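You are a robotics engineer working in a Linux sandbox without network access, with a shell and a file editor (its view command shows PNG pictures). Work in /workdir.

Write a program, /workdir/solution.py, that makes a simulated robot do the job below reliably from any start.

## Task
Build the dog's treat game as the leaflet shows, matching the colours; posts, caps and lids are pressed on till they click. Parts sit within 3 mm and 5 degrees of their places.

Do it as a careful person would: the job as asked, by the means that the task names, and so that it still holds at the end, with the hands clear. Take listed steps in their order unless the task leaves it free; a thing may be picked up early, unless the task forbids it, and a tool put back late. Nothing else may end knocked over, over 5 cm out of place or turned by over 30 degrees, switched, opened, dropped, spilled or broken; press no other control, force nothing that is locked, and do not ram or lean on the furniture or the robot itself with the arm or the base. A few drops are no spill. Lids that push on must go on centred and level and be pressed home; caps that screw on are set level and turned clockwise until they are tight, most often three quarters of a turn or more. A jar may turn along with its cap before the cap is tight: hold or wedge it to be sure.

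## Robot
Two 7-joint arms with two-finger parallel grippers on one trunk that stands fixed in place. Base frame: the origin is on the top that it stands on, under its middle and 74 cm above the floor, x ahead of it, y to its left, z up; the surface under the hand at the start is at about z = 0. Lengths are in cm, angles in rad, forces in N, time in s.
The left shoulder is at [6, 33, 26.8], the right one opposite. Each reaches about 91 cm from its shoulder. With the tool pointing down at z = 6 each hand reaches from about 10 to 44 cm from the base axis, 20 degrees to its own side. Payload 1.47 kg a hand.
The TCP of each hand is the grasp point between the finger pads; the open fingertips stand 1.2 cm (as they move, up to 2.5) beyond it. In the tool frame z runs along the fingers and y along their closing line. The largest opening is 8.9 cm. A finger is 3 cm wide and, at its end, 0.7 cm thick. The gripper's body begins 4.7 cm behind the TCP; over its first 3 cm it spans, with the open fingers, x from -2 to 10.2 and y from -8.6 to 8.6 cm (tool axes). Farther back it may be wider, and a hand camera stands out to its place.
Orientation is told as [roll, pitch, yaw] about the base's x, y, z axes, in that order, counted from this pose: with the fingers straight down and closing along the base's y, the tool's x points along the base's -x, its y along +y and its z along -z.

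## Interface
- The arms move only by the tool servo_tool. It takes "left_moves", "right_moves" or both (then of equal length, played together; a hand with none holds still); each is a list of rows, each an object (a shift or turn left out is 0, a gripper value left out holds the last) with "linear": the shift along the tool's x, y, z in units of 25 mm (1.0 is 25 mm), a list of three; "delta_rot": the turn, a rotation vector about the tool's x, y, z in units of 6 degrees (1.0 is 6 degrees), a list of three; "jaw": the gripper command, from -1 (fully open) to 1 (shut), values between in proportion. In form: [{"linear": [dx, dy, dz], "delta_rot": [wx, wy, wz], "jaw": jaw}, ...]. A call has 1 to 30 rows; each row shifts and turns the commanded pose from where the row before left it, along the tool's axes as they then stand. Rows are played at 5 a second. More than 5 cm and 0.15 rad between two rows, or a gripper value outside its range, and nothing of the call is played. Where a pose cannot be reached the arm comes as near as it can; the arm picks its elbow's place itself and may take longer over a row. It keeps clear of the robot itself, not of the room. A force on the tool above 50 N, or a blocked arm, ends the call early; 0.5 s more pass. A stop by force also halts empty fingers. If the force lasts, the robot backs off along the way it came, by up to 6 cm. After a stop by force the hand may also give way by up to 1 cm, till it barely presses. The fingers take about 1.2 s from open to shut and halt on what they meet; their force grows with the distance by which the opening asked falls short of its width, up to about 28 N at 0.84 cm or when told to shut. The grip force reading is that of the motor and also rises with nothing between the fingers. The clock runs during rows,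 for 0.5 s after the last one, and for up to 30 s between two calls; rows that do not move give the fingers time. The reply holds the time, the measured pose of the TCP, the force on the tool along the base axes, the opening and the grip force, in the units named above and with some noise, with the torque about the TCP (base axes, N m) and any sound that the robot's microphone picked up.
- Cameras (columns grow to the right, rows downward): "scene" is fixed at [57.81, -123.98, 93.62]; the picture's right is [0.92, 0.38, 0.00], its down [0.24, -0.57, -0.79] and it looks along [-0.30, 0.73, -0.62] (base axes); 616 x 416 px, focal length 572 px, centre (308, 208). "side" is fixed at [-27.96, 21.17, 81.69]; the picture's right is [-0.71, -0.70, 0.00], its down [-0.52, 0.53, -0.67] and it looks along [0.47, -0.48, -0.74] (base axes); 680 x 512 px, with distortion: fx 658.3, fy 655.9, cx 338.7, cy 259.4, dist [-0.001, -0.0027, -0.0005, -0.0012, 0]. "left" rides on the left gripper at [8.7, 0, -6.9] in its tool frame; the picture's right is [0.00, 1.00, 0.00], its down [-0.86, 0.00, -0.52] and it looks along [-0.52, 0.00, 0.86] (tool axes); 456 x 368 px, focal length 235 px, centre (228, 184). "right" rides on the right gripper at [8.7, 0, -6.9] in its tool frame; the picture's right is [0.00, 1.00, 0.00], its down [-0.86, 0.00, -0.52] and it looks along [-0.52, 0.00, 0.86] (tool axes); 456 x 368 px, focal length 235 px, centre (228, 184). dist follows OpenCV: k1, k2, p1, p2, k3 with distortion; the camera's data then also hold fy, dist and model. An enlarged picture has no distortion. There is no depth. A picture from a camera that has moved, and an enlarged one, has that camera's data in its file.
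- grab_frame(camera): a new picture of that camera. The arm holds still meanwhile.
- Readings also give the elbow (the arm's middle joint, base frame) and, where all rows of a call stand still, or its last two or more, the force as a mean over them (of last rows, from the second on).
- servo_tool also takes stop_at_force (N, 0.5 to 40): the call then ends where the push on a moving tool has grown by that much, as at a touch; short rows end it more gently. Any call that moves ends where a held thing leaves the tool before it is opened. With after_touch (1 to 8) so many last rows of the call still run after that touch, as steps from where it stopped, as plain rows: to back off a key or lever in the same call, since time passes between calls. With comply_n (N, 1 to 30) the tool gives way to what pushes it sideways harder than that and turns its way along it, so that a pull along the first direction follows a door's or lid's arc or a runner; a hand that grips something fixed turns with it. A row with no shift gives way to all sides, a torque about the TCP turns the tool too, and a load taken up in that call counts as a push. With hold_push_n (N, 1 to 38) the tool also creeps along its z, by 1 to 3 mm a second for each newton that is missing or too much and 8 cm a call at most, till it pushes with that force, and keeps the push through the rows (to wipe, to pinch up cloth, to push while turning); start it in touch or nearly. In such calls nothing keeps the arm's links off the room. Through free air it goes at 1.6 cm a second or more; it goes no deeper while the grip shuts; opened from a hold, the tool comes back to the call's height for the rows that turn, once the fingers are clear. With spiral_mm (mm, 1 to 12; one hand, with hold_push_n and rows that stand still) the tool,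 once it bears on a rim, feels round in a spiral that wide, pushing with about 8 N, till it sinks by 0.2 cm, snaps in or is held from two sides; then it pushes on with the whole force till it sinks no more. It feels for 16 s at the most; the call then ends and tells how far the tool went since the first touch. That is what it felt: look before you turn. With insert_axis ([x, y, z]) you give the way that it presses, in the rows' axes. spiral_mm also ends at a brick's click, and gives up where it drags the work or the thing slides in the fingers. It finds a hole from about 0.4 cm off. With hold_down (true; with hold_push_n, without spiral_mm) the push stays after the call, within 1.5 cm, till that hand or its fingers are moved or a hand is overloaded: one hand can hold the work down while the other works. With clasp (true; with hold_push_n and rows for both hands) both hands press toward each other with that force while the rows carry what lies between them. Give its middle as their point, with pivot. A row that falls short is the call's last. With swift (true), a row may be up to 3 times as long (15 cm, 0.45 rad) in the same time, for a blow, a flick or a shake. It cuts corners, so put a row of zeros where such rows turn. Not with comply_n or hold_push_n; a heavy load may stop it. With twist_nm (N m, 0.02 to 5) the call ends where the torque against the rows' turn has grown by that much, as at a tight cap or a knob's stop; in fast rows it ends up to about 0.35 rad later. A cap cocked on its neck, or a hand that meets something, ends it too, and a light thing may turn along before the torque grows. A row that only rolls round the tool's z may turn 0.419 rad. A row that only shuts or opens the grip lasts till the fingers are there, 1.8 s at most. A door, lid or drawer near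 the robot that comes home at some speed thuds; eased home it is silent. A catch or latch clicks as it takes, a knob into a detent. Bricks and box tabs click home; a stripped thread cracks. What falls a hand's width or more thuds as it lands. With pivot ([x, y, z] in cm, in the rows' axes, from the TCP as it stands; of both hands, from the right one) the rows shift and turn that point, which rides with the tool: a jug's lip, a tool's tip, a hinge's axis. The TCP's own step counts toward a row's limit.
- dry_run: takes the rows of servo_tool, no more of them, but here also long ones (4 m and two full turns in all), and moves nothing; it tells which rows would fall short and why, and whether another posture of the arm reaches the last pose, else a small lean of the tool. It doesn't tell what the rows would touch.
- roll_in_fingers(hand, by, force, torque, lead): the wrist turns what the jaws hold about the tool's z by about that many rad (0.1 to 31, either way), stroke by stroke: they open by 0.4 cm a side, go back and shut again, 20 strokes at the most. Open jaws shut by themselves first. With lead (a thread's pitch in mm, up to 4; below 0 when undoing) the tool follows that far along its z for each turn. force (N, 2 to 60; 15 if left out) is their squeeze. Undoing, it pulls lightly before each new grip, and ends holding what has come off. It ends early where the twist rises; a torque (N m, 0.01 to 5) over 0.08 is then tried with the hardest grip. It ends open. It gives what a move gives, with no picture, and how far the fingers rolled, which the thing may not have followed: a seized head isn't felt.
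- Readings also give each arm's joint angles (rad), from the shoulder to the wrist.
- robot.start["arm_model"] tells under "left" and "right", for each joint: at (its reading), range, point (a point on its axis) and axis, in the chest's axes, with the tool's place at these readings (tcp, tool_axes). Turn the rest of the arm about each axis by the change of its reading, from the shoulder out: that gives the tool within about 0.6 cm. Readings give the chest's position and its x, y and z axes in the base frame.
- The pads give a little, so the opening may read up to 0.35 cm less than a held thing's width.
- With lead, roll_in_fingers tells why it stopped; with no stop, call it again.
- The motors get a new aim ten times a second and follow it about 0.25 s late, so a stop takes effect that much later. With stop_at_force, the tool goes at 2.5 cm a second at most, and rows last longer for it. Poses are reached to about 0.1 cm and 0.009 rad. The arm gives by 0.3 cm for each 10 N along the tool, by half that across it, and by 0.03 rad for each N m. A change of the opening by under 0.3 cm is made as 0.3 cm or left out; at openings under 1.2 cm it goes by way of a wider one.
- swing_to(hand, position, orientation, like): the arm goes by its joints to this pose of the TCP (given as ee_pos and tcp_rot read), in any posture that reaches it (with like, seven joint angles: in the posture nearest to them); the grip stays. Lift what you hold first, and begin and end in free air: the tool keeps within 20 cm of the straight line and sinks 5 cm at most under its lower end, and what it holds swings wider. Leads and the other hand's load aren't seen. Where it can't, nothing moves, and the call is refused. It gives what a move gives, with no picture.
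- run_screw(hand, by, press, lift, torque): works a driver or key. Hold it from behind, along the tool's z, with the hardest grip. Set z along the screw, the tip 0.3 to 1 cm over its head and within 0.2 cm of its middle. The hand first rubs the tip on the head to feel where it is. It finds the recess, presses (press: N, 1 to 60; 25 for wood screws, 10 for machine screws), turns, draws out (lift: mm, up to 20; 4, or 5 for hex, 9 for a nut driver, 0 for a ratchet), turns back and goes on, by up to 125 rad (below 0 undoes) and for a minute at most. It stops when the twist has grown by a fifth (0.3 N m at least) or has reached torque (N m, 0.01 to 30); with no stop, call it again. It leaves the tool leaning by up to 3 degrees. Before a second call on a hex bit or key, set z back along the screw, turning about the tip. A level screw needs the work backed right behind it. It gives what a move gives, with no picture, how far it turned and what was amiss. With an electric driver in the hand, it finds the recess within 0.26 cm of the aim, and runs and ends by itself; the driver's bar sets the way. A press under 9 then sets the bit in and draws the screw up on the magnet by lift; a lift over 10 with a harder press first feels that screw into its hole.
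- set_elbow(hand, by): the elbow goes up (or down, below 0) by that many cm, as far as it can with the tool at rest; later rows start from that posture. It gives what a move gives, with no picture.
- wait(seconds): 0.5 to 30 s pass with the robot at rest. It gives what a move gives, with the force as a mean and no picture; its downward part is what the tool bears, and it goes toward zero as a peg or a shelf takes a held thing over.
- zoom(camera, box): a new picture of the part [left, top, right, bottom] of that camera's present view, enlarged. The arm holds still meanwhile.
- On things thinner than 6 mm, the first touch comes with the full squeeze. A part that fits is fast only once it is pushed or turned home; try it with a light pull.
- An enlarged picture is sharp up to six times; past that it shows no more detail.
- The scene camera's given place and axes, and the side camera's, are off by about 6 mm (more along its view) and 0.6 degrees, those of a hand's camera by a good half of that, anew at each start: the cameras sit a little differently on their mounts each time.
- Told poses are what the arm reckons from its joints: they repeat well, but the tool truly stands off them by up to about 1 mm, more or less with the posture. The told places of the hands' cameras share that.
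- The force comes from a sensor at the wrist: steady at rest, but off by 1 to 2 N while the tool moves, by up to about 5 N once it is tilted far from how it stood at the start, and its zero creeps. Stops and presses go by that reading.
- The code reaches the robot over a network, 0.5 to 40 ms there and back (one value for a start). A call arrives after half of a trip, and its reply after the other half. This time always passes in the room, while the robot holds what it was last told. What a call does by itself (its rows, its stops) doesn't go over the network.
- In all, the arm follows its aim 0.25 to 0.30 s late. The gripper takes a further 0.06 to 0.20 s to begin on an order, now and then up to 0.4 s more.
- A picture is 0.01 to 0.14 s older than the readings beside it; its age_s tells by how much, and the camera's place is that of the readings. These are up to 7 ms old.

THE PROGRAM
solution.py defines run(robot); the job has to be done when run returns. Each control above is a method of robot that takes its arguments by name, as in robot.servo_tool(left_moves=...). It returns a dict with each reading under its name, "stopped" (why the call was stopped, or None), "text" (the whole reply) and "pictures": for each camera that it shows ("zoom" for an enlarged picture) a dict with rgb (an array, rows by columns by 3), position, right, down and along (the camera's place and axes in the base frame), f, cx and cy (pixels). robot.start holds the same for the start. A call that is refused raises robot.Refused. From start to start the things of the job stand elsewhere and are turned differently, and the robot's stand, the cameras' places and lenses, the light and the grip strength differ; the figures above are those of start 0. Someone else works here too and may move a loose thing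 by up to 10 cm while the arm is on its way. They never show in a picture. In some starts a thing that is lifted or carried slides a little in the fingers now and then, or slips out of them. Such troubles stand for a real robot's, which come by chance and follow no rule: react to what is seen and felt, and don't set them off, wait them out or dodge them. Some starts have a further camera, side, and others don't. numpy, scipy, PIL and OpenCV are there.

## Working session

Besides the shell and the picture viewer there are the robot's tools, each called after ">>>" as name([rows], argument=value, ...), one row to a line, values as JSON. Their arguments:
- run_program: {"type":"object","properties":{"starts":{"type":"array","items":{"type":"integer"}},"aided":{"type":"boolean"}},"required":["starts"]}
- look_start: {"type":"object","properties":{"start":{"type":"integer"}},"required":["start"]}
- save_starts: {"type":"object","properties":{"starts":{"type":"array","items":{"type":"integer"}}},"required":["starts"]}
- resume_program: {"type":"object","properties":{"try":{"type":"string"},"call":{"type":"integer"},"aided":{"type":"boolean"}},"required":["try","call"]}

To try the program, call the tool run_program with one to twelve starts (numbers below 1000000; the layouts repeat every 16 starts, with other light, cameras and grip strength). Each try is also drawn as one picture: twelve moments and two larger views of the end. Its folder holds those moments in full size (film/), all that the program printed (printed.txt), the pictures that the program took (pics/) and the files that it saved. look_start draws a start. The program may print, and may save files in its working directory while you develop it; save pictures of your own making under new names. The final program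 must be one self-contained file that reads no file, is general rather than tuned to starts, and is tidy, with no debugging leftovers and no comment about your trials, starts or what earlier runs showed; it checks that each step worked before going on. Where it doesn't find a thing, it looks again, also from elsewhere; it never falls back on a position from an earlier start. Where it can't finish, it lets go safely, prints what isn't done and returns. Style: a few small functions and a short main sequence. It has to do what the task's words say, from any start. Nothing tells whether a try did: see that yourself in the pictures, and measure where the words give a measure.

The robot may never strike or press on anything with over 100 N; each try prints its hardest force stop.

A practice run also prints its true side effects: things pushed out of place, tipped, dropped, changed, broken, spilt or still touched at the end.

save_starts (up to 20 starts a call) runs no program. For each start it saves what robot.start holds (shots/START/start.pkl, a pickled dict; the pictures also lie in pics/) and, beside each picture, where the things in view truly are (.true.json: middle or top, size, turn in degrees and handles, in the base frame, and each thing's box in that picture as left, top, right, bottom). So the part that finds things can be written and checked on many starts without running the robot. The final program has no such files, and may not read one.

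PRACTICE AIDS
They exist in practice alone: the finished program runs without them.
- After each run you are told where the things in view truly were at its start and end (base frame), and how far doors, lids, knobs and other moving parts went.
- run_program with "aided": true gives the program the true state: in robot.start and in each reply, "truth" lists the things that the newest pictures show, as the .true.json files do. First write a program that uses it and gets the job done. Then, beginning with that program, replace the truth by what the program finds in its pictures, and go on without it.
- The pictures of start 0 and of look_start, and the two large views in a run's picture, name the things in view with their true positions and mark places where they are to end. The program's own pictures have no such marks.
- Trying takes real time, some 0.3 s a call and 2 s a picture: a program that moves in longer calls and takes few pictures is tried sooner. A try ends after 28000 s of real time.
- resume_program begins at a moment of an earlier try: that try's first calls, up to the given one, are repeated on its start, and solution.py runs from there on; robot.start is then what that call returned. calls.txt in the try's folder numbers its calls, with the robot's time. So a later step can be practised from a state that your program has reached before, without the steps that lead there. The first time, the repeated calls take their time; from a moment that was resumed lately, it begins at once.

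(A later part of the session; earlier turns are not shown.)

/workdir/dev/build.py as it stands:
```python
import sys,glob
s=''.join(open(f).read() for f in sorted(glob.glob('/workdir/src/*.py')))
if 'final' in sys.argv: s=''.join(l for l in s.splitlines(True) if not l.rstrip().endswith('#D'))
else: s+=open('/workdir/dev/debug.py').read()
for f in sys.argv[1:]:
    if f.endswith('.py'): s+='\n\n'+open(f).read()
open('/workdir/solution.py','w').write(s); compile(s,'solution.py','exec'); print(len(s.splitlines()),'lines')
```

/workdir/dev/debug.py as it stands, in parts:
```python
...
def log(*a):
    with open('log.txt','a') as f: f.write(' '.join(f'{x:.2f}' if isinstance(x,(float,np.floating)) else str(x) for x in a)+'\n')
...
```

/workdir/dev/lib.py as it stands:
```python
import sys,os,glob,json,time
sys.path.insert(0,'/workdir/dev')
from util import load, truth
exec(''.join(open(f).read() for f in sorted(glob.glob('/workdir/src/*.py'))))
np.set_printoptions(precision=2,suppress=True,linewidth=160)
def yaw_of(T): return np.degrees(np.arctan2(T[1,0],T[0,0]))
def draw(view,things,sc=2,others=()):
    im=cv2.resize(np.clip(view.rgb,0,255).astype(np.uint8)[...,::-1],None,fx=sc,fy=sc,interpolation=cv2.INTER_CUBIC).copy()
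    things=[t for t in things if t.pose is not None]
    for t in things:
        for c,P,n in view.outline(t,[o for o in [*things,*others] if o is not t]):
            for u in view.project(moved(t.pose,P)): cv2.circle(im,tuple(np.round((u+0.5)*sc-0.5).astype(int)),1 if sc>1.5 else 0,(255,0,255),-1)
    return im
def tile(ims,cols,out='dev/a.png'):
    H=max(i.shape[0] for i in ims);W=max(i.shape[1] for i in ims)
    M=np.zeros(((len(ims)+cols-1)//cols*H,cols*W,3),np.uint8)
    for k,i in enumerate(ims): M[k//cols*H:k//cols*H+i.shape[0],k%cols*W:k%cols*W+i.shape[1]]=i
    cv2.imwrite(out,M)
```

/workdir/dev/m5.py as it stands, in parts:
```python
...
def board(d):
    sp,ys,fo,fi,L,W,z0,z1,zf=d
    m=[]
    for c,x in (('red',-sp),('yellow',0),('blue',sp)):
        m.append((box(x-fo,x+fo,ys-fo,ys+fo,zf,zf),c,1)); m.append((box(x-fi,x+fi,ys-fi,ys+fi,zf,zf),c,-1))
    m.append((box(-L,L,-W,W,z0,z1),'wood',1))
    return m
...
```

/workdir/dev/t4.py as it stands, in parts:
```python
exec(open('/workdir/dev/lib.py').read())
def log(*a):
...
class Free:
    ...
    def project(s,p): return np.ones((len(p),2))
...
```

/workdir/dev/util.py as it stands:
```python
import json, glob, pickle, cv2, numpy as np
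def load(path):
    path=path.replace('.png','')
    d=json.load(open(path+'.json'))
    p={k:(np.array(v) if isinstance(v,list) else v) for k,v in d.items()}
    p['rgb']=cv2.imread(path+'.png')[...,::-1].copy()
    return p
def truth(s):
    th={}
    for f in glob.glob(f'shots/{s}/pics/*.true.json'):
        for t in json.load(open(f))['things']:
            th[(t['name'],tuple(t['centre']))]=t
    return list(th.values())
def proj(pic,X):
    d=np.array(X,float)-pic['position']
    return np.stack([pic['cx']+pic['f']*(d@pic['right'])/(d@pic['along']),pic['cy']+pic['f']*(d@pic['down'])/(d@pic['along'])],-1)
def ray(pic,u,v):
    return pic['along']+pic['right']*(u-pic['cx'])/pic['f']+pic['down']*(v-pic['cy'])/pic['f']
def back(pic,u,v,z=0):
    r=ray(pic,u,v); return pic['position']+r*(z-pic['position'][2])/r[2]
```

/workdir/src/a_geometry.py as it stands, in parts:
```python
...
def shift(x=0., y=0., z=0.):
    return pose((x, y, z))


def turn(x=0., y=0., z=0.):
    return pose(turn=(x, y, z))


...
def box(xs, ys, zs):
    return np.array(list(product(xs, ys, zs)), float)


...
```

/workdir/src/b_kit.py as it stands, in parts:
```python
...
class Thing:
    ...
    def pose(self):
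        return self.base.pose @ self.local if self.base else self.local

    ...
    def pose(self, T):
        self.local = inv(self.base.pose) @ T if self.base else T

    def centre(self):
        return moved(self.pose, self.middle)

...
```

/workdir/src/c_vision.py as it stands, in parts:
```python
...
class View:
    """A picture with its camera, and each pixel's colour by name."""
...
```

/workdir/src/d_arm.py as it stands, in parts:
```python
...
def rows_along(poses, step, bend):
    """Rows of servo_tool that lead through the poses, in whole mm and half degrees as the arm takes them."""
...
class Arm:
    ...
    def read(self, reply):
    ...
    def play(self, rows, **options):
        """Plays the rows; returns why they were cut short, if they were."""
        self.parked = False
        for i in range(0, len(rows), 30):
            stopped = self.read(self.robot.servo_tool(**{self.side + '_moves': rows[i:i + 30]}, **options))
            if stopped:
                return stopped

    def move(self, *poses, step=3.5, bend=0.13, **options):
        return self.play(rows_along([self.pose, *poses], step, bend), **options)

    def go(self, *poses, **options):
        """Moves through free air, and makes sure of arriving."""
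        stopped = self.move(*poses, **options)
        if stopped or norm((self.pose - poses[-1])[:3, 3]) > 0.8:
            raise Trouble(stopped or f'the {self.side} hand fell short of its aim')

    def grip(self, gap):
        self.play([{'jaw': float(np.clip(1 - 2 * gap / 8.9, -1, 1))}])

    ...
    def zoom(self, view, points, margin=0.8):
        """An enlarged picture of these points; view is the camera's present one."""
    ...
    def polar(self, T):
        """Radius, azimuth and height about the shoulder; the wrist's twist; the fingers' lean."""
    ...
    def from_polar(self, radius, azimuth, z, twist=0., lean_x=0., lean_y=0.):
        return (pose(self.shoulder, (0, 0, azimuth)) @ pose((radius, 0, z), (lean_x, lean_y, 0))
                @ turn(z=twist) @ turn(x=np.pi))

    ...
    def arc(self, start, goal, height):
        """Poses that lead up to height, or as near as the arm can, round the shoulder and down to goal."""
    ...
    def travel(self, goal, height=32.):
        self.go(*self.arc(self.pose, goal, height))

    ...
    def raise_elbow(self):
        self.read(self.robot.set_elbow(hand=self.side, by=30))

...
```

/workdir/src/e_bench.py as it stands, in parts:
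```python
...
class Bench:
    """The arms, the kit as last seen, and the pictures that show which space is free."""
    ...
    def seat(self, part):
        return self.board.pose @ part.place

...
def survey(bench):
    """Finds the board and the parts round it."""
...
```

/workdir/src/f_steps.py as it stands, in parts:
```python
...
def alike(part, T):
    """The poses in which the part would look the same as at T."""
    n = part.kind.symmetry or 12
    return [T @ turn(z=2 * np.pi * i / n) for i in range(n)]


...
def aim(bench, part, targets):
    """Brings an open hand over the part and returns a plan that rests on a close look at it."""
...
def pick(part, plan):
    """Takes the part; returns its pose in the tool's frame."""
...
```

>>> resume_program(try="014_start14", call=220, aided=true)

```text
start 14: the program ran to its end; ended at 340 s after 3 calls; force stops 0; side effects: none; picture: runs/015_start14/film.png
truly, at the start (base frame, cm): treat game board middle [24.0, -26.5, 1.4], turned -92.0 degrees; green cup middle [38.2, -35.4, 2.3], turned 62.0 degrees; green cup middle [39.3, -44.3, 2.3], turned 94.0 degrees; green cup middle [33.6, -66.3, 2.3], turned 117.0 degrees; treat tube middle [16.7, -48.6, 5.0], turned -58.0 degrees; treat tube middle [14.0, -62.6, 5.0], turned -85.0 degrees; red post middle [12.4, 9.9, 6.0], turned -83.0 degrees; red post cap middle [21.5, 11.0, 1.0], turned -113.0 degrees; yellow post middle [9.3, -6.2, 6.0], turned -61.0 degrees; yellow post cap middle [41.3, -6.8, 1.0], turned -77.0 degrees; blue post middle [15.0, -7.2, 6.0], turned -61.0 degrees; blue post cap middle [22.6, -6.9, 1.0], turned -103.0 degrees; orange lid middle [37.5, 2.9, 0.8], turned 98.0 degrees; orange lid middle [46.2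, 9.8, 0.8], turned 105.0 degrees; leaflet middle [59.2, -32.8, 13.3], turned -83.0 degrees
truly, at the end (base frame, cm): treat game board middle [24.1, -26.6, 1.4], turned -92.0 degrees; green cup middle [38.2, -35.4, 2.3], turned 62.0 degrees; green cup middle [39.3, -44.3, 2.3], turned 94.0 degrees; green cup middle [33.6, -66.3, 2.3], turned 117.0 degrees; treat tube middle [28.0, -31.5, 9.1], turned 88.0 degrees; treat tube middle [28.2, -21.9, 9.1], turned 88.0 degrees; red post middle [28.3, -17.1, 6.9], turned -91.0 degrees; red post cap middle [24.9, 10.0, 1.0], turned 161.0 degrees; yellow post middle [28.1, -26.7, 6.9], turned -91.0 degrees; yellow post cap middle [41.3, -6.8, 1.0], turned -77.0 degrees; blue post middle [27.8, -36.3, 6.9], turned -92.0 degrees; blue post cap middle [22.6, -6.9, 1.0], turned -103.0 degrees; orange lid middle [37.5, 2.9, 0.8], turned 98.0 degrees; orange lid middle [46.2, 9.8, 0.8], turned 105.0 degrees
{'name': 'treat game board', 'centre': [24.1, -26.6, 1.4], 'size': [29.0, 17.0, 2.7], 'yaw': -92.0, 'tilt': 0, 'foot_top_z': [0.0, 2.7]}
{'name': 'green cup', 'centre': [38.2, -35.4, 2.3], 'size': [5.0, 5.0, 4.6], 'yaw': 62.0, 'tilt': 0, 'foot_top_z': [0.0, 4.6]}
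{'name': 'green cup', 'centre': [39.3, -44.3, 2.3], 'size': [5.0, 5.0, 4.6], 'yaw': 94.0, 'tilt': 0, 'foot_top_z': [0.0, 4.6]}
{'name': 'green cup', 'centre': [33.6, -66.3, 2.3], 'size': [5.0, 5.0, 4.6], 'yaw': 117.0, 'tilt': 0, 'foot_top_z': [0.0, 4.6]}
{'name': 'treat tube', 'centre': [28.0, -31.5, 9.1], 'size': [9.0, 4.4, 10.0], 'yaw': 88.0, 'tilt': 0, 'foot_top_z': [4.1, 14.1]}
{'name': 'treat tube', 'centre': [28.2, -21.9, 9.1], 'size': [9.0, 4.4, 10.0], 'yaw': 88.0, 'tilt': 0, 'foot_top_z': [4.1, 14.1]}
{'name': 'red post', 'centre': [28.3, -17.1, 6.9], 'size': [3.0, 3.0, 12.0], 'yaw': -91.0, 'tilt': 0, 'foot_top_z': [0.9, 12.9]}
{'name': 'red post cap', 'centre': [24.9, 10.0, 1.0], 'size': [3.8, 3.8, 2.0], 'yaw': 161.0, 'tilt': 0, 'foot_top_z': [0.0, 2.0]}
{'name': 'yellow post', 'centre': [28.1, -26.7, 6.9], 'size': [3.0, 3.0, 12.0], 'yaw': -91.0, 'tilt': 0, 'foot_top_z': [0.9, 12.9]}
{'name': 'yellow post cap', 'centre': [41.3, -6.8, 1.0], 'size': [3.8, 3.8, 2.0], 'yaw': -77.0, 'tilt': 0, 'foot_top_z': [0.0, 2.0]}
{'name': 'blue post', 'centre': [27.8, -36.3, 6.9], 'size': [3.0, 3.0, 12.0], 'yaw': -92.0, 'tilt': 0, 'foot_top_z': [0.9, 12.9]}
{'name': 'blue post cap', 'centre': [22.6, -6.9, 1.0], 'size': [3.8, 3.8, 2.0], 'yaw': -103.0, 'tilt': 0, 'foot_top_z': [0.0, 2.0]}
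{'name': 'orange lid', 'centre': [37.5, 2.9, 0.8], 'size': [5.0, 5.0, 1.5], 'yaw': 98.0, 'tilt': 0, 'foot_top_z': [0.0, 1.5]}
{'name': 'orange lid', 'centre': [46.2, 9.8, 0.8], 'size': [5.0, 5.0, 1.5], 'yaw': 105.0, 'tilt': 0, 'foot_top_z': [0.0, 1.5]}
```

```bash
cd /workdir && ls runs | tail -3 && wc -l solution.py && sed -n 1,45p runs/014_start5/calls.txt | tr '\n' ';' | cut -c1-900; echo; head -30 runs/014_start5/log.txt; python3 - <<'E'
import pickle
d=pickle.load(open('/workdir/shots/0/start.pkl','rb'))
for j in d['arm_model']['right']['joints'] if isinstance(d['arm_model']['right'],dict) and 'joints' in d['arm_model']['right'] else [d['arm_model']['right']]: print(j)
E
```

```text
014_start8
014_start9
015_start14
1007 solution.py
1 1.3 s servo_tool;2 3.3 s servo_tool;3 4.5 s servo_tool;4 6.4 s servo_tool;5 13.1 s servo_tool;6 14.7 s servo_tool;7 15.5 s set_elbow;8 16.7 s wait;9 16.7 s grab_frame;10 23.4 s servo_tool;11 24.8 s servo_tool;12 25.8 s set_elbow;13 27.0 s wait;14 27.0 s grab_frame;15 27.1 s grab_frame;16 27.3 s grab_frame;17 31.0 s servo_tool;18 33.6 s servo_tool;19 34.8 s wait;20 34.8 s grab_frame;21 39.7 s servo_tool;22 40.8 s wait;23 40.8 s grab_frame;24 43.5 s servo_tool;25 44.6 s wait;26 44.7 s grab_frame;27 45.7 s servo_tool;28 50.6 s servo_tool;29 51.8 s wait;30 51.8 s grab_frame;31 51.9 s zoom;32 54.6 s servo_tool;33 55.7 s wait;34 55.7 s grab_frame;35 55.8 s zoom;36 60.1 s servo_tool;37 61.3 s wait;38 61.3 s grab_frame;39 61.4 s zoom;40 65.7 s servo_tool;41 66.8 s wait;42 66.8 s grab_frame;43 67.0 s zoom;44 69.6 s servo_tool;45 70.8 s wait;

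board 0.75
fit#1 t=44.6 board 0.96 [ 30.33 -22.85   1.15] -88.84
fit#2 t=70.8 board 0.97 [ 30.74 -23.29   1.5 ] -89.06
mount [ 0.59 -0.03 -0.4 ] [0.13 0.05 0.21]
find red post 0.78 0.91 [12.24 11.71]
find yellow post 0.64 0.87 [13.24 -8.79]
find blue post 0.82 0.97 [20.74  0.71]
find tube 0.65 0.72 [ 19.74 -61.29]
find tube 0.52 0.60 [ 18.24 -47.29]
find red cap 0.80 1.00 [20.74 10.71]
find yellow cap 0.71 0.94 [27.24  5.21]
find blue cap 0.85 0.87 [26.24 -4.29]
find orange lid 0.86 0.83 [33.24 -3.29]
find orange lid 0.83 0.94 [29.74 13.71]
find green cup 0.86 0.99 [ 39.74 -44.79]
find green cup 0.83 0.97 [ 34.74 -52.79]
find green cup 0.80 0.99 [ 40.74 -65.29]
===== red post
plan red post right 0.31 [44.81  1.42 11.43 -0.35 -0.    0.  ] [34.53  0.6  12.34  0.99 -0.   -0.  ]
find red post 0.62 0.97 [12.05 10.83]
find blue post 0.62 0.96 [20.69  0.39]
find red cap 0.62 1.00 [20.77 10.76]
find yellow cap 0.57 0.82 [27.01  5.34]
find blue cap 0.57 0.99 [26.08 -4.77]
find orange lid 0.60 0.97 [33.29 -3.51]
find orange lid 0.53 0.91 [29.25 14.01]
slot 134 6
fit#3 t=90.1 red post 0.97 [12.53 11.3   5.92] 66.63
plan red post right 0.21 [44.78  1.42 11.36 -0.26 -0.    0.  ] [34.54  0.6  12.34  0.99  0.    0.  ]
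slot 86 18
{'at': [-1.51721, -0.25133, -0.02985, 2.21046, -0.0075, 1.18159, 1.59855], 'range': [[-3.05433, 3.05433], [-2.02458, 2.05949], [-3.05433, 3.05433], [-0.05236, 3.15905], [-3.05433, 3.05433], [-1.65806, 3.10669], [-3.05433, 3.05433]], 'point': [[6.0, -33.0, 0.0], [6.0, -33.0, 0.0], [5.61, -25.72, 28.38], [5.73, -30.81, 29.69], [6.62, -65.43, 23.89], [6.62, -65.43, 23.89], [6.84, -73.03, 14.19]], 'axis': [[0.0, 0.0, 1.0], [0.9986, 0.0535, 0.0], [-0.0133, 0.2483, 0.9686], [0.9997, 0.0247, 0.0074], [0.0256, -0.9251, -0.3787], [0.9996, 0.0275, 0.0004], [0.0004, -0.0007, -1.0]], 'slides': [False, False, False, False, False, False, False], 'tcp': [6.84, -73.04, -0.79], 'tool_axes': [[-1.0, 0.0002, -0.0004], [0.0002, 1.0, -0.0007], [0.0004, -0.0007, -1.0]]}
```

View /workdir/start0/pics/000_scene.png

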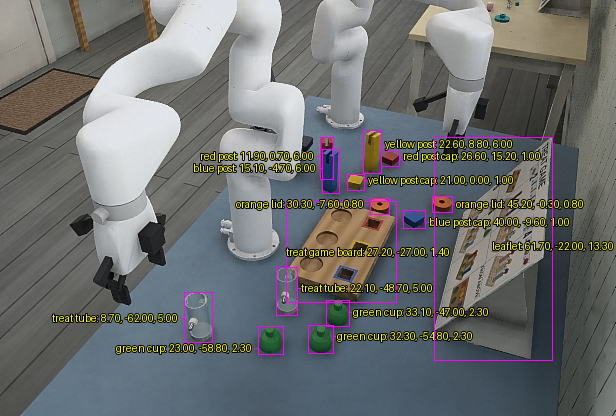

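```bash
cd /workdir && cat > dev/x2.py <<'E'
import pickle
def run(robot):
    rng=np.random.default_rng(int(abs(robot.start['pictures']['scene']['position'][0])*1000))
    bench=Bench(robot); survey(bench)
    data=[]
    def snap(arm,tag,zoom=None):
        arm.read(robot.wait(seconds=0.6))
        r=robot.grab_frame(camera=arm.side); p=r['pictures'][arm.side]
        data.append(dict(tag=tag,pic=p,pose=arm.pose,gap=arm.gap,mount=arm.mount_error,truth=r['truth'],board=bench.board.pose))
        return r['truth'],View(p,arm)
    order=[bench.parts[i] for i in rng.permutation(13)]
    for k,part in enumerate(order):
        try:
            if part.pose is None: continue
            was=part.centre()
            plan=aim(bench,part,alike(part,bench.seat(part))); arm=plan.arm
            held=pick(part,plan)
            arm.go(shift(z=3)@arm.pose,step=1)
            above=shift(z=part.kind.hover+part.kind.depth)@plan.release
            if part.name in('cap','lid','cup') and rng.random()<0.6:
                r,a,_,tw=arm.polar(arm.pose)[:4]
                arm.travel(arm.from_polar(max(r,40),a,30,0),30)
                arm.go(arm.pose@turn(y=1.45)); arm.go(shift(z=-10)@arm.pose)
                rows=rows_along([arm.pose,shift(z=3)@arm.pose@turn(y=0.4)],3.5,0.13)
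                rows[0]['jaw']=-1; arm.play(rows); how='flip'
                arm.go(shift(z=10)@arm.pose)
            else:
                poses=arm.arc(arm.pose,above,max(21,part.kind.grip+18))
                rows=rows_along([arm.pose,*poses],3.5,0.13)
                n=int(rng.integers(3,len(rows)-3)); rows=rows[:n+4]; rows[n]['jaw']=-1
                arm.play(rows); how=f'natural {n}'
            spot=arm.pose[:3,3]*(1,1,0)
            arm.read(robot.wait(seconds=2)); arm.grip(0)
            arm.travel(arm.from_polar(np.clip(arm.polar(pose(spot))[0]-10,24,60),arm.polar(pose(spot))[1],36,0,0,-0.45),36)
            tr,v=snap(arm,f'{k} {part} over')
            name=str(part).replace('cap','post cap').replace('tube','treat tube')
            c=[t for t in tr if t['name']==name and all(o.pose is None or norm(o.centre()-t['centre'])>1.5 for o in bench.parts if o is not part and o.name==part.name)]
            if not c: log(part,how,'lost'); part.pose=None; continue
            t=min(c,key=lambda t:norm(np.array(t['centre'])-spot)); log(part,how,spot,t)
            r,a=arm.polar(pose(t['centre']))[:2]
            for tw in (0,1.5):
                arm.travel(arm.from_polar(max(r,20),a,21,tw),21)
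                tr,v=snap(arm,f'{k} {part} near')
                uv=np.clip(v.project(np.array(t['centre'])+box((-1,1),(-1,1),(-1,1))*(6 if part.name in('post','tube') else 3)),0,v.size)
                size=v.size*np.clip((np.ptp(uv,axis=0)/v.size).max(),0.2,1); corner=np.clip((uv.min(0)+uv.max(0)-size)/2,0,v.size-size)
                z=robot.zoom(camera=arm.side,box=[int(q) for q in (*corner,*(corner+size))])
                data.append(dict(data[-1],tag=f'{k} {part} zoom',pic=z['pictures']['zoom'],target=t))
            part.pose=pose(t['centre'])@shift(*-part.middle) if t['tilt']<20 else pose(t['centre'])@turn(x=1.57)@shift(*-part.middle)
            arm.raise_elbow()
        except Trouble as e:
            log(part,'trouble',e)
            for arm in bench.arms:
                if not arm.parked: arm.grip(8); arm.move(shift(z=max(0,28-arm.pose[2,3]))@arm.pose)
        pickle.dump(data,open('data.pkl','wb'))
E
python3 dev/build.py dev/x2.py
```

```text
1053 lines
```

>>> run_program(starts=[1,5,9,14], aided=true)

```text
start 1: the program ran to its end; ended at 197 s after 448 calls; force stops 0; side effects: none; picture: runs/016_start1/film.png
truly, at the start (base frame, cm): treat game board middle [30.5, -23.7, 1.4], turned -73.0 degrees; green cup middle [28.2, -47.1, 2.3], turned 91.0 degrees; green cup middle [41.0, -48.0, 2.3], turned 95.0 degrees; green cup middle [41.3, -65.7, 2.3], turned 118.0 degrees; treat tube middle [15.3, -50.3, 5.0], turned -53.0 degrees; treat tube middle [15.8, -61.8, 5.0], turned -63.0 degrees; red post middle [9.2, 11.3, 6.0], turned -66.0 degrees; red post cap middle [25.6, 14.7, 1.0], turned -115.0 degrees; yellow post middle [22.2, 8.5, 6.0], turned -125.0 degrees; yellow post cap middle [29.5, 4.0, 1.0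], turned -86.0 degrees; blue post middle [22.5, 2.6, 6.0], turned -61.0 degrees; blue post cap middle [28.0, -3.0, 1.0], turned -90.0 degrees; orange lid middle [43.2, -1.9, 0.8], turned 94.0 degrees; orange lid middle [32.9, 12.1, 0.8], turned 86.0 degrees
truly, at the end (base frame, cm): treat game board middle [30.5, -23.7, 1.4], turned -73.0 degrees; green cup middle [28.2, -47.1, 2.3], turned 91.0 degrees; green cup middle [41.0, -48.0, 2.3], turned 95.0 degrees; green cup middle [62.8, -83.5, 2.3], turned 127.0 degrees; treat tube middle [15.3, -50.3, 5.0], turned -53.0 degrees; treat tube middle [15.8, -61.8, 5.0], turned -63.0 degrees; red post middle [9.2, 11.3, 6.0], turned -66.0 degrees; red post cap middle [25.6, 14.7, 1.0], turned -115.0 degrees; yellow post middle [22.2, 8.5, 6.0], turned -125.0 degrees; yellow post cap middle [29.4, 4.2, 1.0], turned -86.0 degrees; blue post middle [22.5, 2.6, 6.0], turned -61.0 degrees; blue post cap middle [43.9, -20.1, 1.0], turned -2.0 degrees; orange lid middle [43.2, -1.9, 0.8], turned 94.0 degrees; orange lid middle [32.9, 12.1, 0.8], turned 86.0 degrees; leaflet middle [56.4, -38.9, 13.3], turned -91.0 degrees

start 5: the program ran to its end; ended at 534 s after 317 calls; force stops 0; side effects: red post was dropped, not set down; yellow post was dropped, not set down; blue post was dropped, not set down; treat tube0 was dropped, not set down; treat tube1 was dropped, not set down; picture: runs/016_start5/film.png
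truly, at the start (base frame, cm): treat game board middle [30.7, -23.3, 1.4], turned -89.0 degrees; green cup middle [39.6, -44.7, 2.3], turned 98.0 degrees; green cup middle [34.6, -53.0, 2.3], turned 56.0 degrees; green cup middle [40.6, -65.6, 2.3], turned 67.0 degrees; treat tube middle [17.8, -47.4, 5.0], turned -114.0 degrees; treat tube middle [19.7, -61.0, 5.0], turned -101.0 degrees; red post middle [12.6, 11.3, 6.0], turned -113.0 degrees; red post cap middle [20.8, 10.8, 1.0], turned -98.0 degrees; yellow post middle [12.6, -8.6, 6.0], turned -94.0 degrees; yellow post cap middle [27.0, 5.3, 1.0], turned -87.0 degrees; blue post middle [20.7, 0.9, 6.0], turned -84.0 degrees; blue post cap middle [26.1, -4.2, 1.0], turned -101.0 degrees; orange lid middle [33.3, -3.5, 0.8], turned 112.0 degrees; orange lid middle [29.7, 13.5, 0.8], turned 120.0 degrees; leaflet middle [59.9, -30.1, 13.3], turned -81.0 degrees
truly, at the end (base frame, cm):

start 9: the program ran to its end; ended at 529 s after 362 calls; force stops 0; side effects: treat tube1 was dropped, not set down; treat tube0 was dropped, not set down; yellow post was dropped, not set down; red post was dropped, not set down; picture: runs/016_start9/film.png
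truly, at the start (base frame, cm): treat game board middle [30.5, -23.7, 1.4], turned -65.0 degrees; green cup middle [35.3, -45.9, 2.3], turned 59.0 degrees; green cup middle [42.7, -54.3, 2.3], turned 80.0 degrees; green cup middle [40.4, -64.8, 2.3], turned 73.0 degrees; treat tube middle [20.0, -48.1, 5.0], turned -56.0 degrees; treat tube middle [21.4, -62.2, 5.0], turned -77.0 degrees; red post middle [9.9, 0.2, 6.0], turned -96.0 degrees; red post cap middle [19.6, 15.5, 1.0], turned -74.0 degrees; yellow post middle [11.4, 5.5, 6.0], turned -101.0 degrees; yellow post cap middle [22.1, 9.0, 1.0], turned -86.0 degrees; blue post middle [11.4, -11.7, 6.0], turned -68.0 degrees; blue post cap middle [15.6, -2.6, 1.0], turned -88.0 degrees; orange lid middle [37.4, -0.4, 0.8], turned 92.0 degrees; orange lid middle [46.2, 1.2, 0.8], turned 77.0 degrees; leaflet middle [62.1, -24.0, 13.3], turned -90.0 degrees
truly, at the end (base frame, cm):

start 14: the program ran to its end; ended at 587 s after 462 calls; force stops 0; side effects: blue post was dropped, not set down; treat tube0 was dropped, not set down; treat tube1 was dropped, not set down; yellow post was dropped, not set down; picture: runs/016_start14/film.png
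truly, at the start (base frame, cm): treat game board middle [24.0, -26.5, 1.4], turned -92.0 degrees; green cup middle [38.2, -35.4, 2.3], turned 62.0 degrees; green cup middle [39.3, -44.3, 2.3], turned 94.0 degrees; green cup middle [33.6, -66.3, 2.3], turned 117.0 degrees; treat tube middle [16.7, -48.6, 5.0], turned -58.0 degrees; treat tube middle [14.0, -62.6, 5.0], turned -85.0 degrees; red post middle [12.4, 9.9, 6.0], turned -83.0 degrees; red post cap middle [21.5, 11.0, 1.0], turned -113.0 degrees; yellow post middle [9.3, -6.2, 6.0], turned -61.0 degrees; yellow post cap middle [41.3, -6.8, 1.0], turned -77.0 degrees; blue post middle [15.0, -7.2, 6.0], turned -61.0 degrees; blue post cap middle [22.6, -6.9, 1.0], turned -103.0 degrees; orange lid middle [37.5, 2.9, 0.8], turned 98.0 degrees; orange lid middle [46.2, 9.8, 0.8], turned 105.0 degrees; leaflet middle [59.2, -32.8, 13.3], turned -83.0 degrees
truly, at the end (base frame, cm): treat game board middle [24.0, -26.5, 1.4], turned -92.0 degrees; green cup middle [36.7, -35.9, 2.3], turned 77.0 degrees; green cup middle [40.3, -17.7, 1.8], turned 67.0 degrees; green cup middle [33.6, -66.3, 2.3], turned 117.0 degrees; treat tube middle [33.0, -49.7, 2.2], turned 96.0 degrees; treat tube middle [22.4, -35.2, 4.9], turned 77.0 degrees; red post middle [12.4, 9.9, 6.0], turned -83.0 degrees; red post cap middle [22.7, 17.8, 1.0], turned -118.0 degrees; yellow post middle [22.3, -6.0, 4.0], turned -71.0 degrees; yellow post cap middle [45.5, -17.3, 1.0], turned 177.0 degrees; blue post middle [27.1, -6.7, 2.9], turned 83.0 degrees; blue post cap middle [23.4, -3.5, 1.0], turned -131.0 degrees; orange lid middle [41.6, -2.0, 0.8], turned 33.0 degrees; orange lid middle [45.9, 0.6, 0.8], turned 2.0 degrees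; leaflet middle [59.2, -32.8, 13.3], turned -83.0 degrees
```

```bash
cd /workdir && for s in 1 5 9 14; do echo "== $s"; grep -E "natural|flip|trouble" runs/016_start$s/log.txt | sed "s/'name': '[a-z ]*', //; s/'size': [^]]*], //; s/'foot_top_z'/z/" | cut -c1-170; done; tail -3 runs/016_start1/moves.txt | cut -c1-400
```

```text
== 1
blue cap trouble the right hand fell short of its aim
green cup flip [ 41.08 -65.65   0.  ] {'centre': [62.8, -83.5, 2.3], 'yaw': 127.0, 'tilt': 0, z: [0.0, 4.6]}
green cup trouble the right hand fell short of its aim
tube trouble no hand can bring it there
green cup trouble no hand can bring it there
tube trouble no hand can bring it there
yellow post trouble the right hand fell short of its aim
orange lid trouble no hand can bring it there
blue post trouble no hand can bring it there
orange lid trouble no hand can bring it there
green cup trouble no hand can bring it there
yellow cap trouble the right hand fell short of its aim
red cap trouble the right hand fell short of its aim
red post trouble the right hand fell short of its aim
== 5
yellow post natural 10 [ 32.78 -20.08   0.  ] {'centre': [24.0, -27.4, 4.2], 'yaw': 147.0, 'tilt': 90, z: [2.7, 5.7]}
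green cup natural 16 [ 26.59 -13.81   0.  ] {'centre': [31.3, -17.5, 5.0], 'yaw': 135.0, 'tilt': 0, z: [2.7, 7.3]}
orange lid trouble stopped in row 6 (right hand): the held thing left the tool; the commanded pose is now the measured one
tube natural 15 lost
green cup natural 9 lost
red cap trouble the right hand fell short of its aim
tube natural 12 lost
blue cap natural 15 lost
blue post natural 15 lost
orange lid natural 4 lost
yellow cap natural 6 lost
green cup flip lost
red post natural 9 lost
== 9
orange lid trouble it was not made out
green cup trouble the fingers closed to 0.0 cm
tube natural 4 [ 30.72 -40.64   0.  ] {'centre': [14.7, -53.6, 2.2], 'yaw': -69.0, 'tilt': 90, z: [-1.6, 6.0]}
tube natural 10 [ 32.9  -50.73   0.  ] {'centre': [19.2, -64.0, 2.2], 'yaw': -54.0, 'tilt': 90, z: [-1.6, 6.0]}
yellow cap trouble the right hand fell short of its aim
green cup natural 3 lost
blue cap trouble stopped in row 8 (right hand): the force on the tool changed by as much as was asked; the commanded pose now lies on the row's line, as far along as the 
yellow post natural 21 lost
green cup natural 10 lost
orange lid flip lost
red post natural 5 lost
blue post trouble the fingers closed to 0.0 cm
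red cap flip lost
== 14
tube natural 23 [ 28.21 -32.69   0.  ] {'centre': [22.5, -34.9, 4.9], 'yaw': 77.0, 'tilt': 90, z: [1.6, 8.2]}
yellow cap natural 5 [ 36.02 -18.13   0.  ] {'centre': [45.2, -17.0, 1.0], 'yaw': 170.0, 'tilt': 180, z: [0.0, 2.0]}
tube natural 7 [ 23.46 -43.75   0.  ] {'centre': [33.0, -49.7, 2.2], 'yaw': 96.0, 'tilt': 90, z: [-0.7, 5.0]}
blue post natural 10 [ 28.35 -24.29   0.  ] {'centre': [26.1, -6.9, 3.0], 'yaw': 88.0, 'tilt': 104, z: [0.0, 5.9]}
yellow post natural 6 [ 19.55 -11.46   0.  ] {'centre': [22.3, -6.0, 4.0], 'yaw': -71.0, 'tilt': 69, z: [-0.1, 8.1]}
red cap trouble the fingers closed to 0.0 cm
orange lid natural 8 [ 44.64 -10.04   0.  ] {'centre': [45.7, 0.5, 0.8], 'yaw': 3.0, 'tilt': 180, z: [0.0, 1.5]}
green cup natural 6 [ 36.23 -29.35   0.  ] {'centre': [40.3, -17.7, 1.8], 'yaw': 67.0, 'tilt': 117, z: [-2.2, 5.8]}
blue cap trouble the left hand fell short of its aim
green cup natural 5 [ 33.46 -31.16   0.  ] {'centre': [36.7, -35.9, 2.3], 'yaw': 77.0, 'tilt': 0, z: [0.0, 4.6]}
orange lid flip [37.79  3.08  0.  ] {'centre': [41.6, -2.0, 0.8], 'yaw': 33.0, 'tilt': 0, z: [0.0, 1.5]}
red post trouble the right hand fell short of its aim
green cup trouble no hand can bring it there
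t=194.9 right p=[47.98, -71.14, 29.82] F=[0.2, 0.1, 0.1] gap=7.96 q=[-0.531, 1.019, -1.215, 0.494, -2.079, -1.669, 2.878] el=[25.81, -50.41, 40.6]  []
t=195.7 right p=[47.97, -71.14, 29.83] F=[0.3, 0.1, 0.0] gap=7.96 q=[-0.532, 1.019, -1.215, 0.494, -2.079, -1.669, 2.878] el=[25.81, -50.41, 40.6]  []
t=196.5 right p=[47.97, -71.15, 29.82] F=[0.2, 0.1, 0.0] gap=7.96 q=[-0.532, 1.019, -1.215, 0.494, -2.079, -1.669, 2.878] el=[25.81, -50.41, 40.6]  []
```

View /workdir/runs/016_start14/film.png

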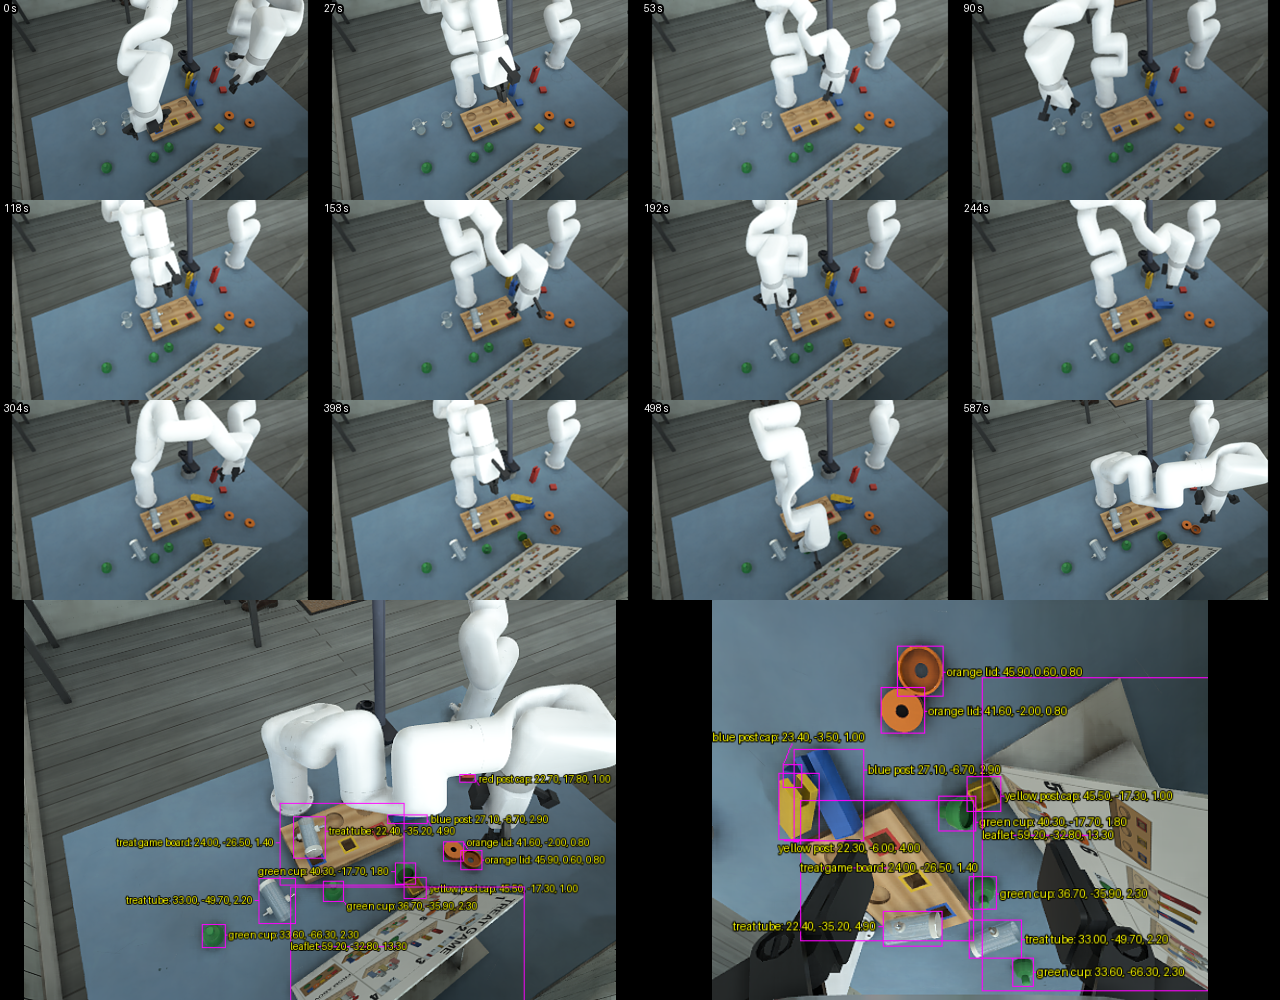

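```bash
cd /workdir && cat > dev/t5.py <<'E'
exec(open('/workdir/dev/lib.py').read())
import pickle
ims=[]
for s in (14,5,9):
    for d in pickle.load(open(f'runs/016_start{s}/data.pkl','rb')):
        if 'zoom' in d['tag'] and d['target']['tilt']>5:
            im=cv2.resize(d['pic']['rgb'][...,::-1],(304,245)); cv2.putText(im,f"{s} {d['tag']} {d['target']['tilt']}",(2,12),0,0.45,(0,0,0),1); ims.append(im)
print(len(ims)); tile(ims,5)
E
python3 dev/t5.py; grep -n "fell short\|short" runs/016_start5/moves.txt | head -3 | cut -c1-500; awk 'NR>0' runs/016_start1/moves.txt | sed -n 40,62p | cut -c1-190
```

```text
20
t=94.3 right p=[27.88, -3.28, 5.89] F=[0.3, 0.1, -0.4] gap=3.8 q=[0.237, -0.061, 0.702, 2.705, 0.358, 0.379, -0.955] el=[7.3, -29.2, 56.3]  []
t=98.1 right p=[29.91, -0.78, 29.93] F=[0.1, 0.0, -0.2] gap=3.8 q=[0.016, -0.384, 0.775, 2.094, 0.276, 1.342, -0.243] el=[-1.51, -29.4, 55.41]  []
t=101.3 right p=[29.9, -0.9, 29.91] F=[-0.1, -0.1, -0.6] gap=3.8 q=[0.241, -1.094, 0.901, 2.943, 2.742, 0.555, -2.028] el=[-18.81, -34.91, 43.09]  []
t=102.8 right p=[29.84, -0.9, 24.08] F=[0.3, 0.4, -0.5] gap=3.8 q=[0.312, -0.833, 0.836, 3.0, 3.058, 0.679, -2.491] el=[-13.59, -35.19, 49.09]  []
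t=104.4 right p=[29.83, -0.9, 24.09] F=[0.2, 0.5, -0.3] gap=8.0 q=[0.312, -0.834, 0.836, 3.0, 3.056, 0.679, -2.489] el=[-13.59, -35.19, 49.09]  ['heard: thud, thud']
t=105.4 right p=[29.92, -0.92, 28.03] F=[0.1, 0.5, -0.5] gap=8.0 q=[0.374, -0.918, 0.726, 2.946, 2.902, 0.539, -2.381] el=[-14.7, -37.4, 47.69]  []
t=107.7 right p=[29.84, -0.91, 28.02] F=[0.0, 0.4, -0.4] gap=3.83 q=[0.375, -0.92, 0.728, 2.948, 2.906, 0.538, -2.382] el=[-14.8, -37.42, 47.7]  []
t=114.3 right p=[41.14, -65.62, 18.42] F=[0.8, 0.9, 0.2] gap=3.83 q=[1.831, -0.785, -2.124, 1.396, 2.47, -1.321, -2.876] el=[16.2, -53.81, 45.61]  []
t=115.1 right p=[41.05, -65.7, 14.94] F=[0.4, 0.4, -0.2] gap=3.83 q=[1.82, -0.824, -2.129, 1.459, 2.428, -1.251, -2.841] el=[16.1, -54.59, 44.7]  []
t=116.2 right p=[41.08, -65.7, 14.99] F=[0.4, 0.2, 0.0] gap=3.83 q=[1.819, -0.822, -2.129, 1.459, 2.428, -1.251, -2.841] el=[16.12, -54.51, 44.7]  []
t=119.2 right p=[41.38, -65.75, 14.63] F=[0.3, 0.2, 0.1] gap=3.83 q=[1.873, -0.812, -2.211, 1.421, 2.485, -1.243, -2.658] el=[17.02, -54.1, 44.7]  []
t=121.8 right p=[41.23, -65.72, 9.83] F=[0.6, 0.4, 0.2] gap=3.83 q=[1.878, -0.845, -2.255, 1.504, 2.445, -1.126, -2.623] el=[17.11, -54.8, 43.79]  []
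t=124.1 right p=[41.2, -65.76, 5.69] F=[0.2, 0.2, -0.2] gap=3.83 q=[1.887, -0.908, -2.274, 1.536, 2.384, -1.059, -2.571] el=[17.61, -55.7, 42.21]  []
t=125.5 right p=[41.2, -65.76, 5.69] F=[0.1, 0.2, -0.1] gap=1.89 q=[1.887, -0.908, -2.274, 1.536, 2.384, -1.059, -2.571] el=[17.61, -55.7, 42.21]  []
t=126.9 right p=[41.18, -65.77, 8.73] F=[0.4, 0.2, -0.4] gap=1.89 q=[1.878, -0.862, -2.26, 1.513, 2.429, -1.108, -2.604] el=[17.21, -55.0, 43.3]  []
t=130.7 right p=[41.13, -65.63, 29.98] F=[0.3, 0.3, -0.4] gap=1.89 q=[1.951, -0.754, -2.129, 1.031, 2.522, -1.63, -2.768] el=[18.3, -51.9, 46.18]  []
t=134.8 right p=[41.1, -65.66, 29.96] F=[-0.2, 0.7, 0.0] gap=1.89 q=[0.658, 0.059, -1.428, 2.848, -0.031, -1.169, 0.07] el=[11.2, -35.61, 56.02]  []
t=136.2 right p=[41.16, -65.68, 20.02] F=[0.0, 0.8, 0.1] gap=1.89 q=[0.126, 0.766, -0.925, 2.756, 0.03, -1.553, 0.597] el=[29.0, -34.28, 45.7]  []
t=137.7 right p=[41.12, -65.65, 23.02] F=[-0.1, 0.8, 0.1] gap=8.88 q=[0.351, 1.457, -1.086, 2.625, 0.649, -1.658, 1.244] el=[35.21, -27.3, 27.69]  ['heard: thud']
t=138.9 right p=[41.08, -65.65, 33.06] F=[-0.2, 0.7, 0.3] gap=8.88 q=[0.482, 1.435, -1.492, 2.738, 0.311, -1.553, 1.4] el=[34.19, -24.18, 30.39]  []
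t=141.4 right p=[41.09, -65.66, 33.02] F=[0.0, 0.8, 0.1] gap=8.88 q=[0.48, 1.435, -1.489, 2.738, 0.314, -1.553, 1.4] el=[34.19, -24.18, 30.39]  []
t=143.4 right p=[41.08, -65.65, 32.97] F=[-0.1, 0.7, 0.1] gap=0.0 q=[0.48, 1.435, -1.489, 2.738, 0.314, -1.553, 1.4] el=[34.2, -24.19, 30.3]  []
t=147.6 right p=[33.85, -58.87, 36.09] F=[0.2, 0.4, 0.1] gap=0.0 q=[0.637, 0.789, -2.215, 1.962, -2.171, -1.419, 2.225] el=[23.4, -25.29, 49.67]  []
```

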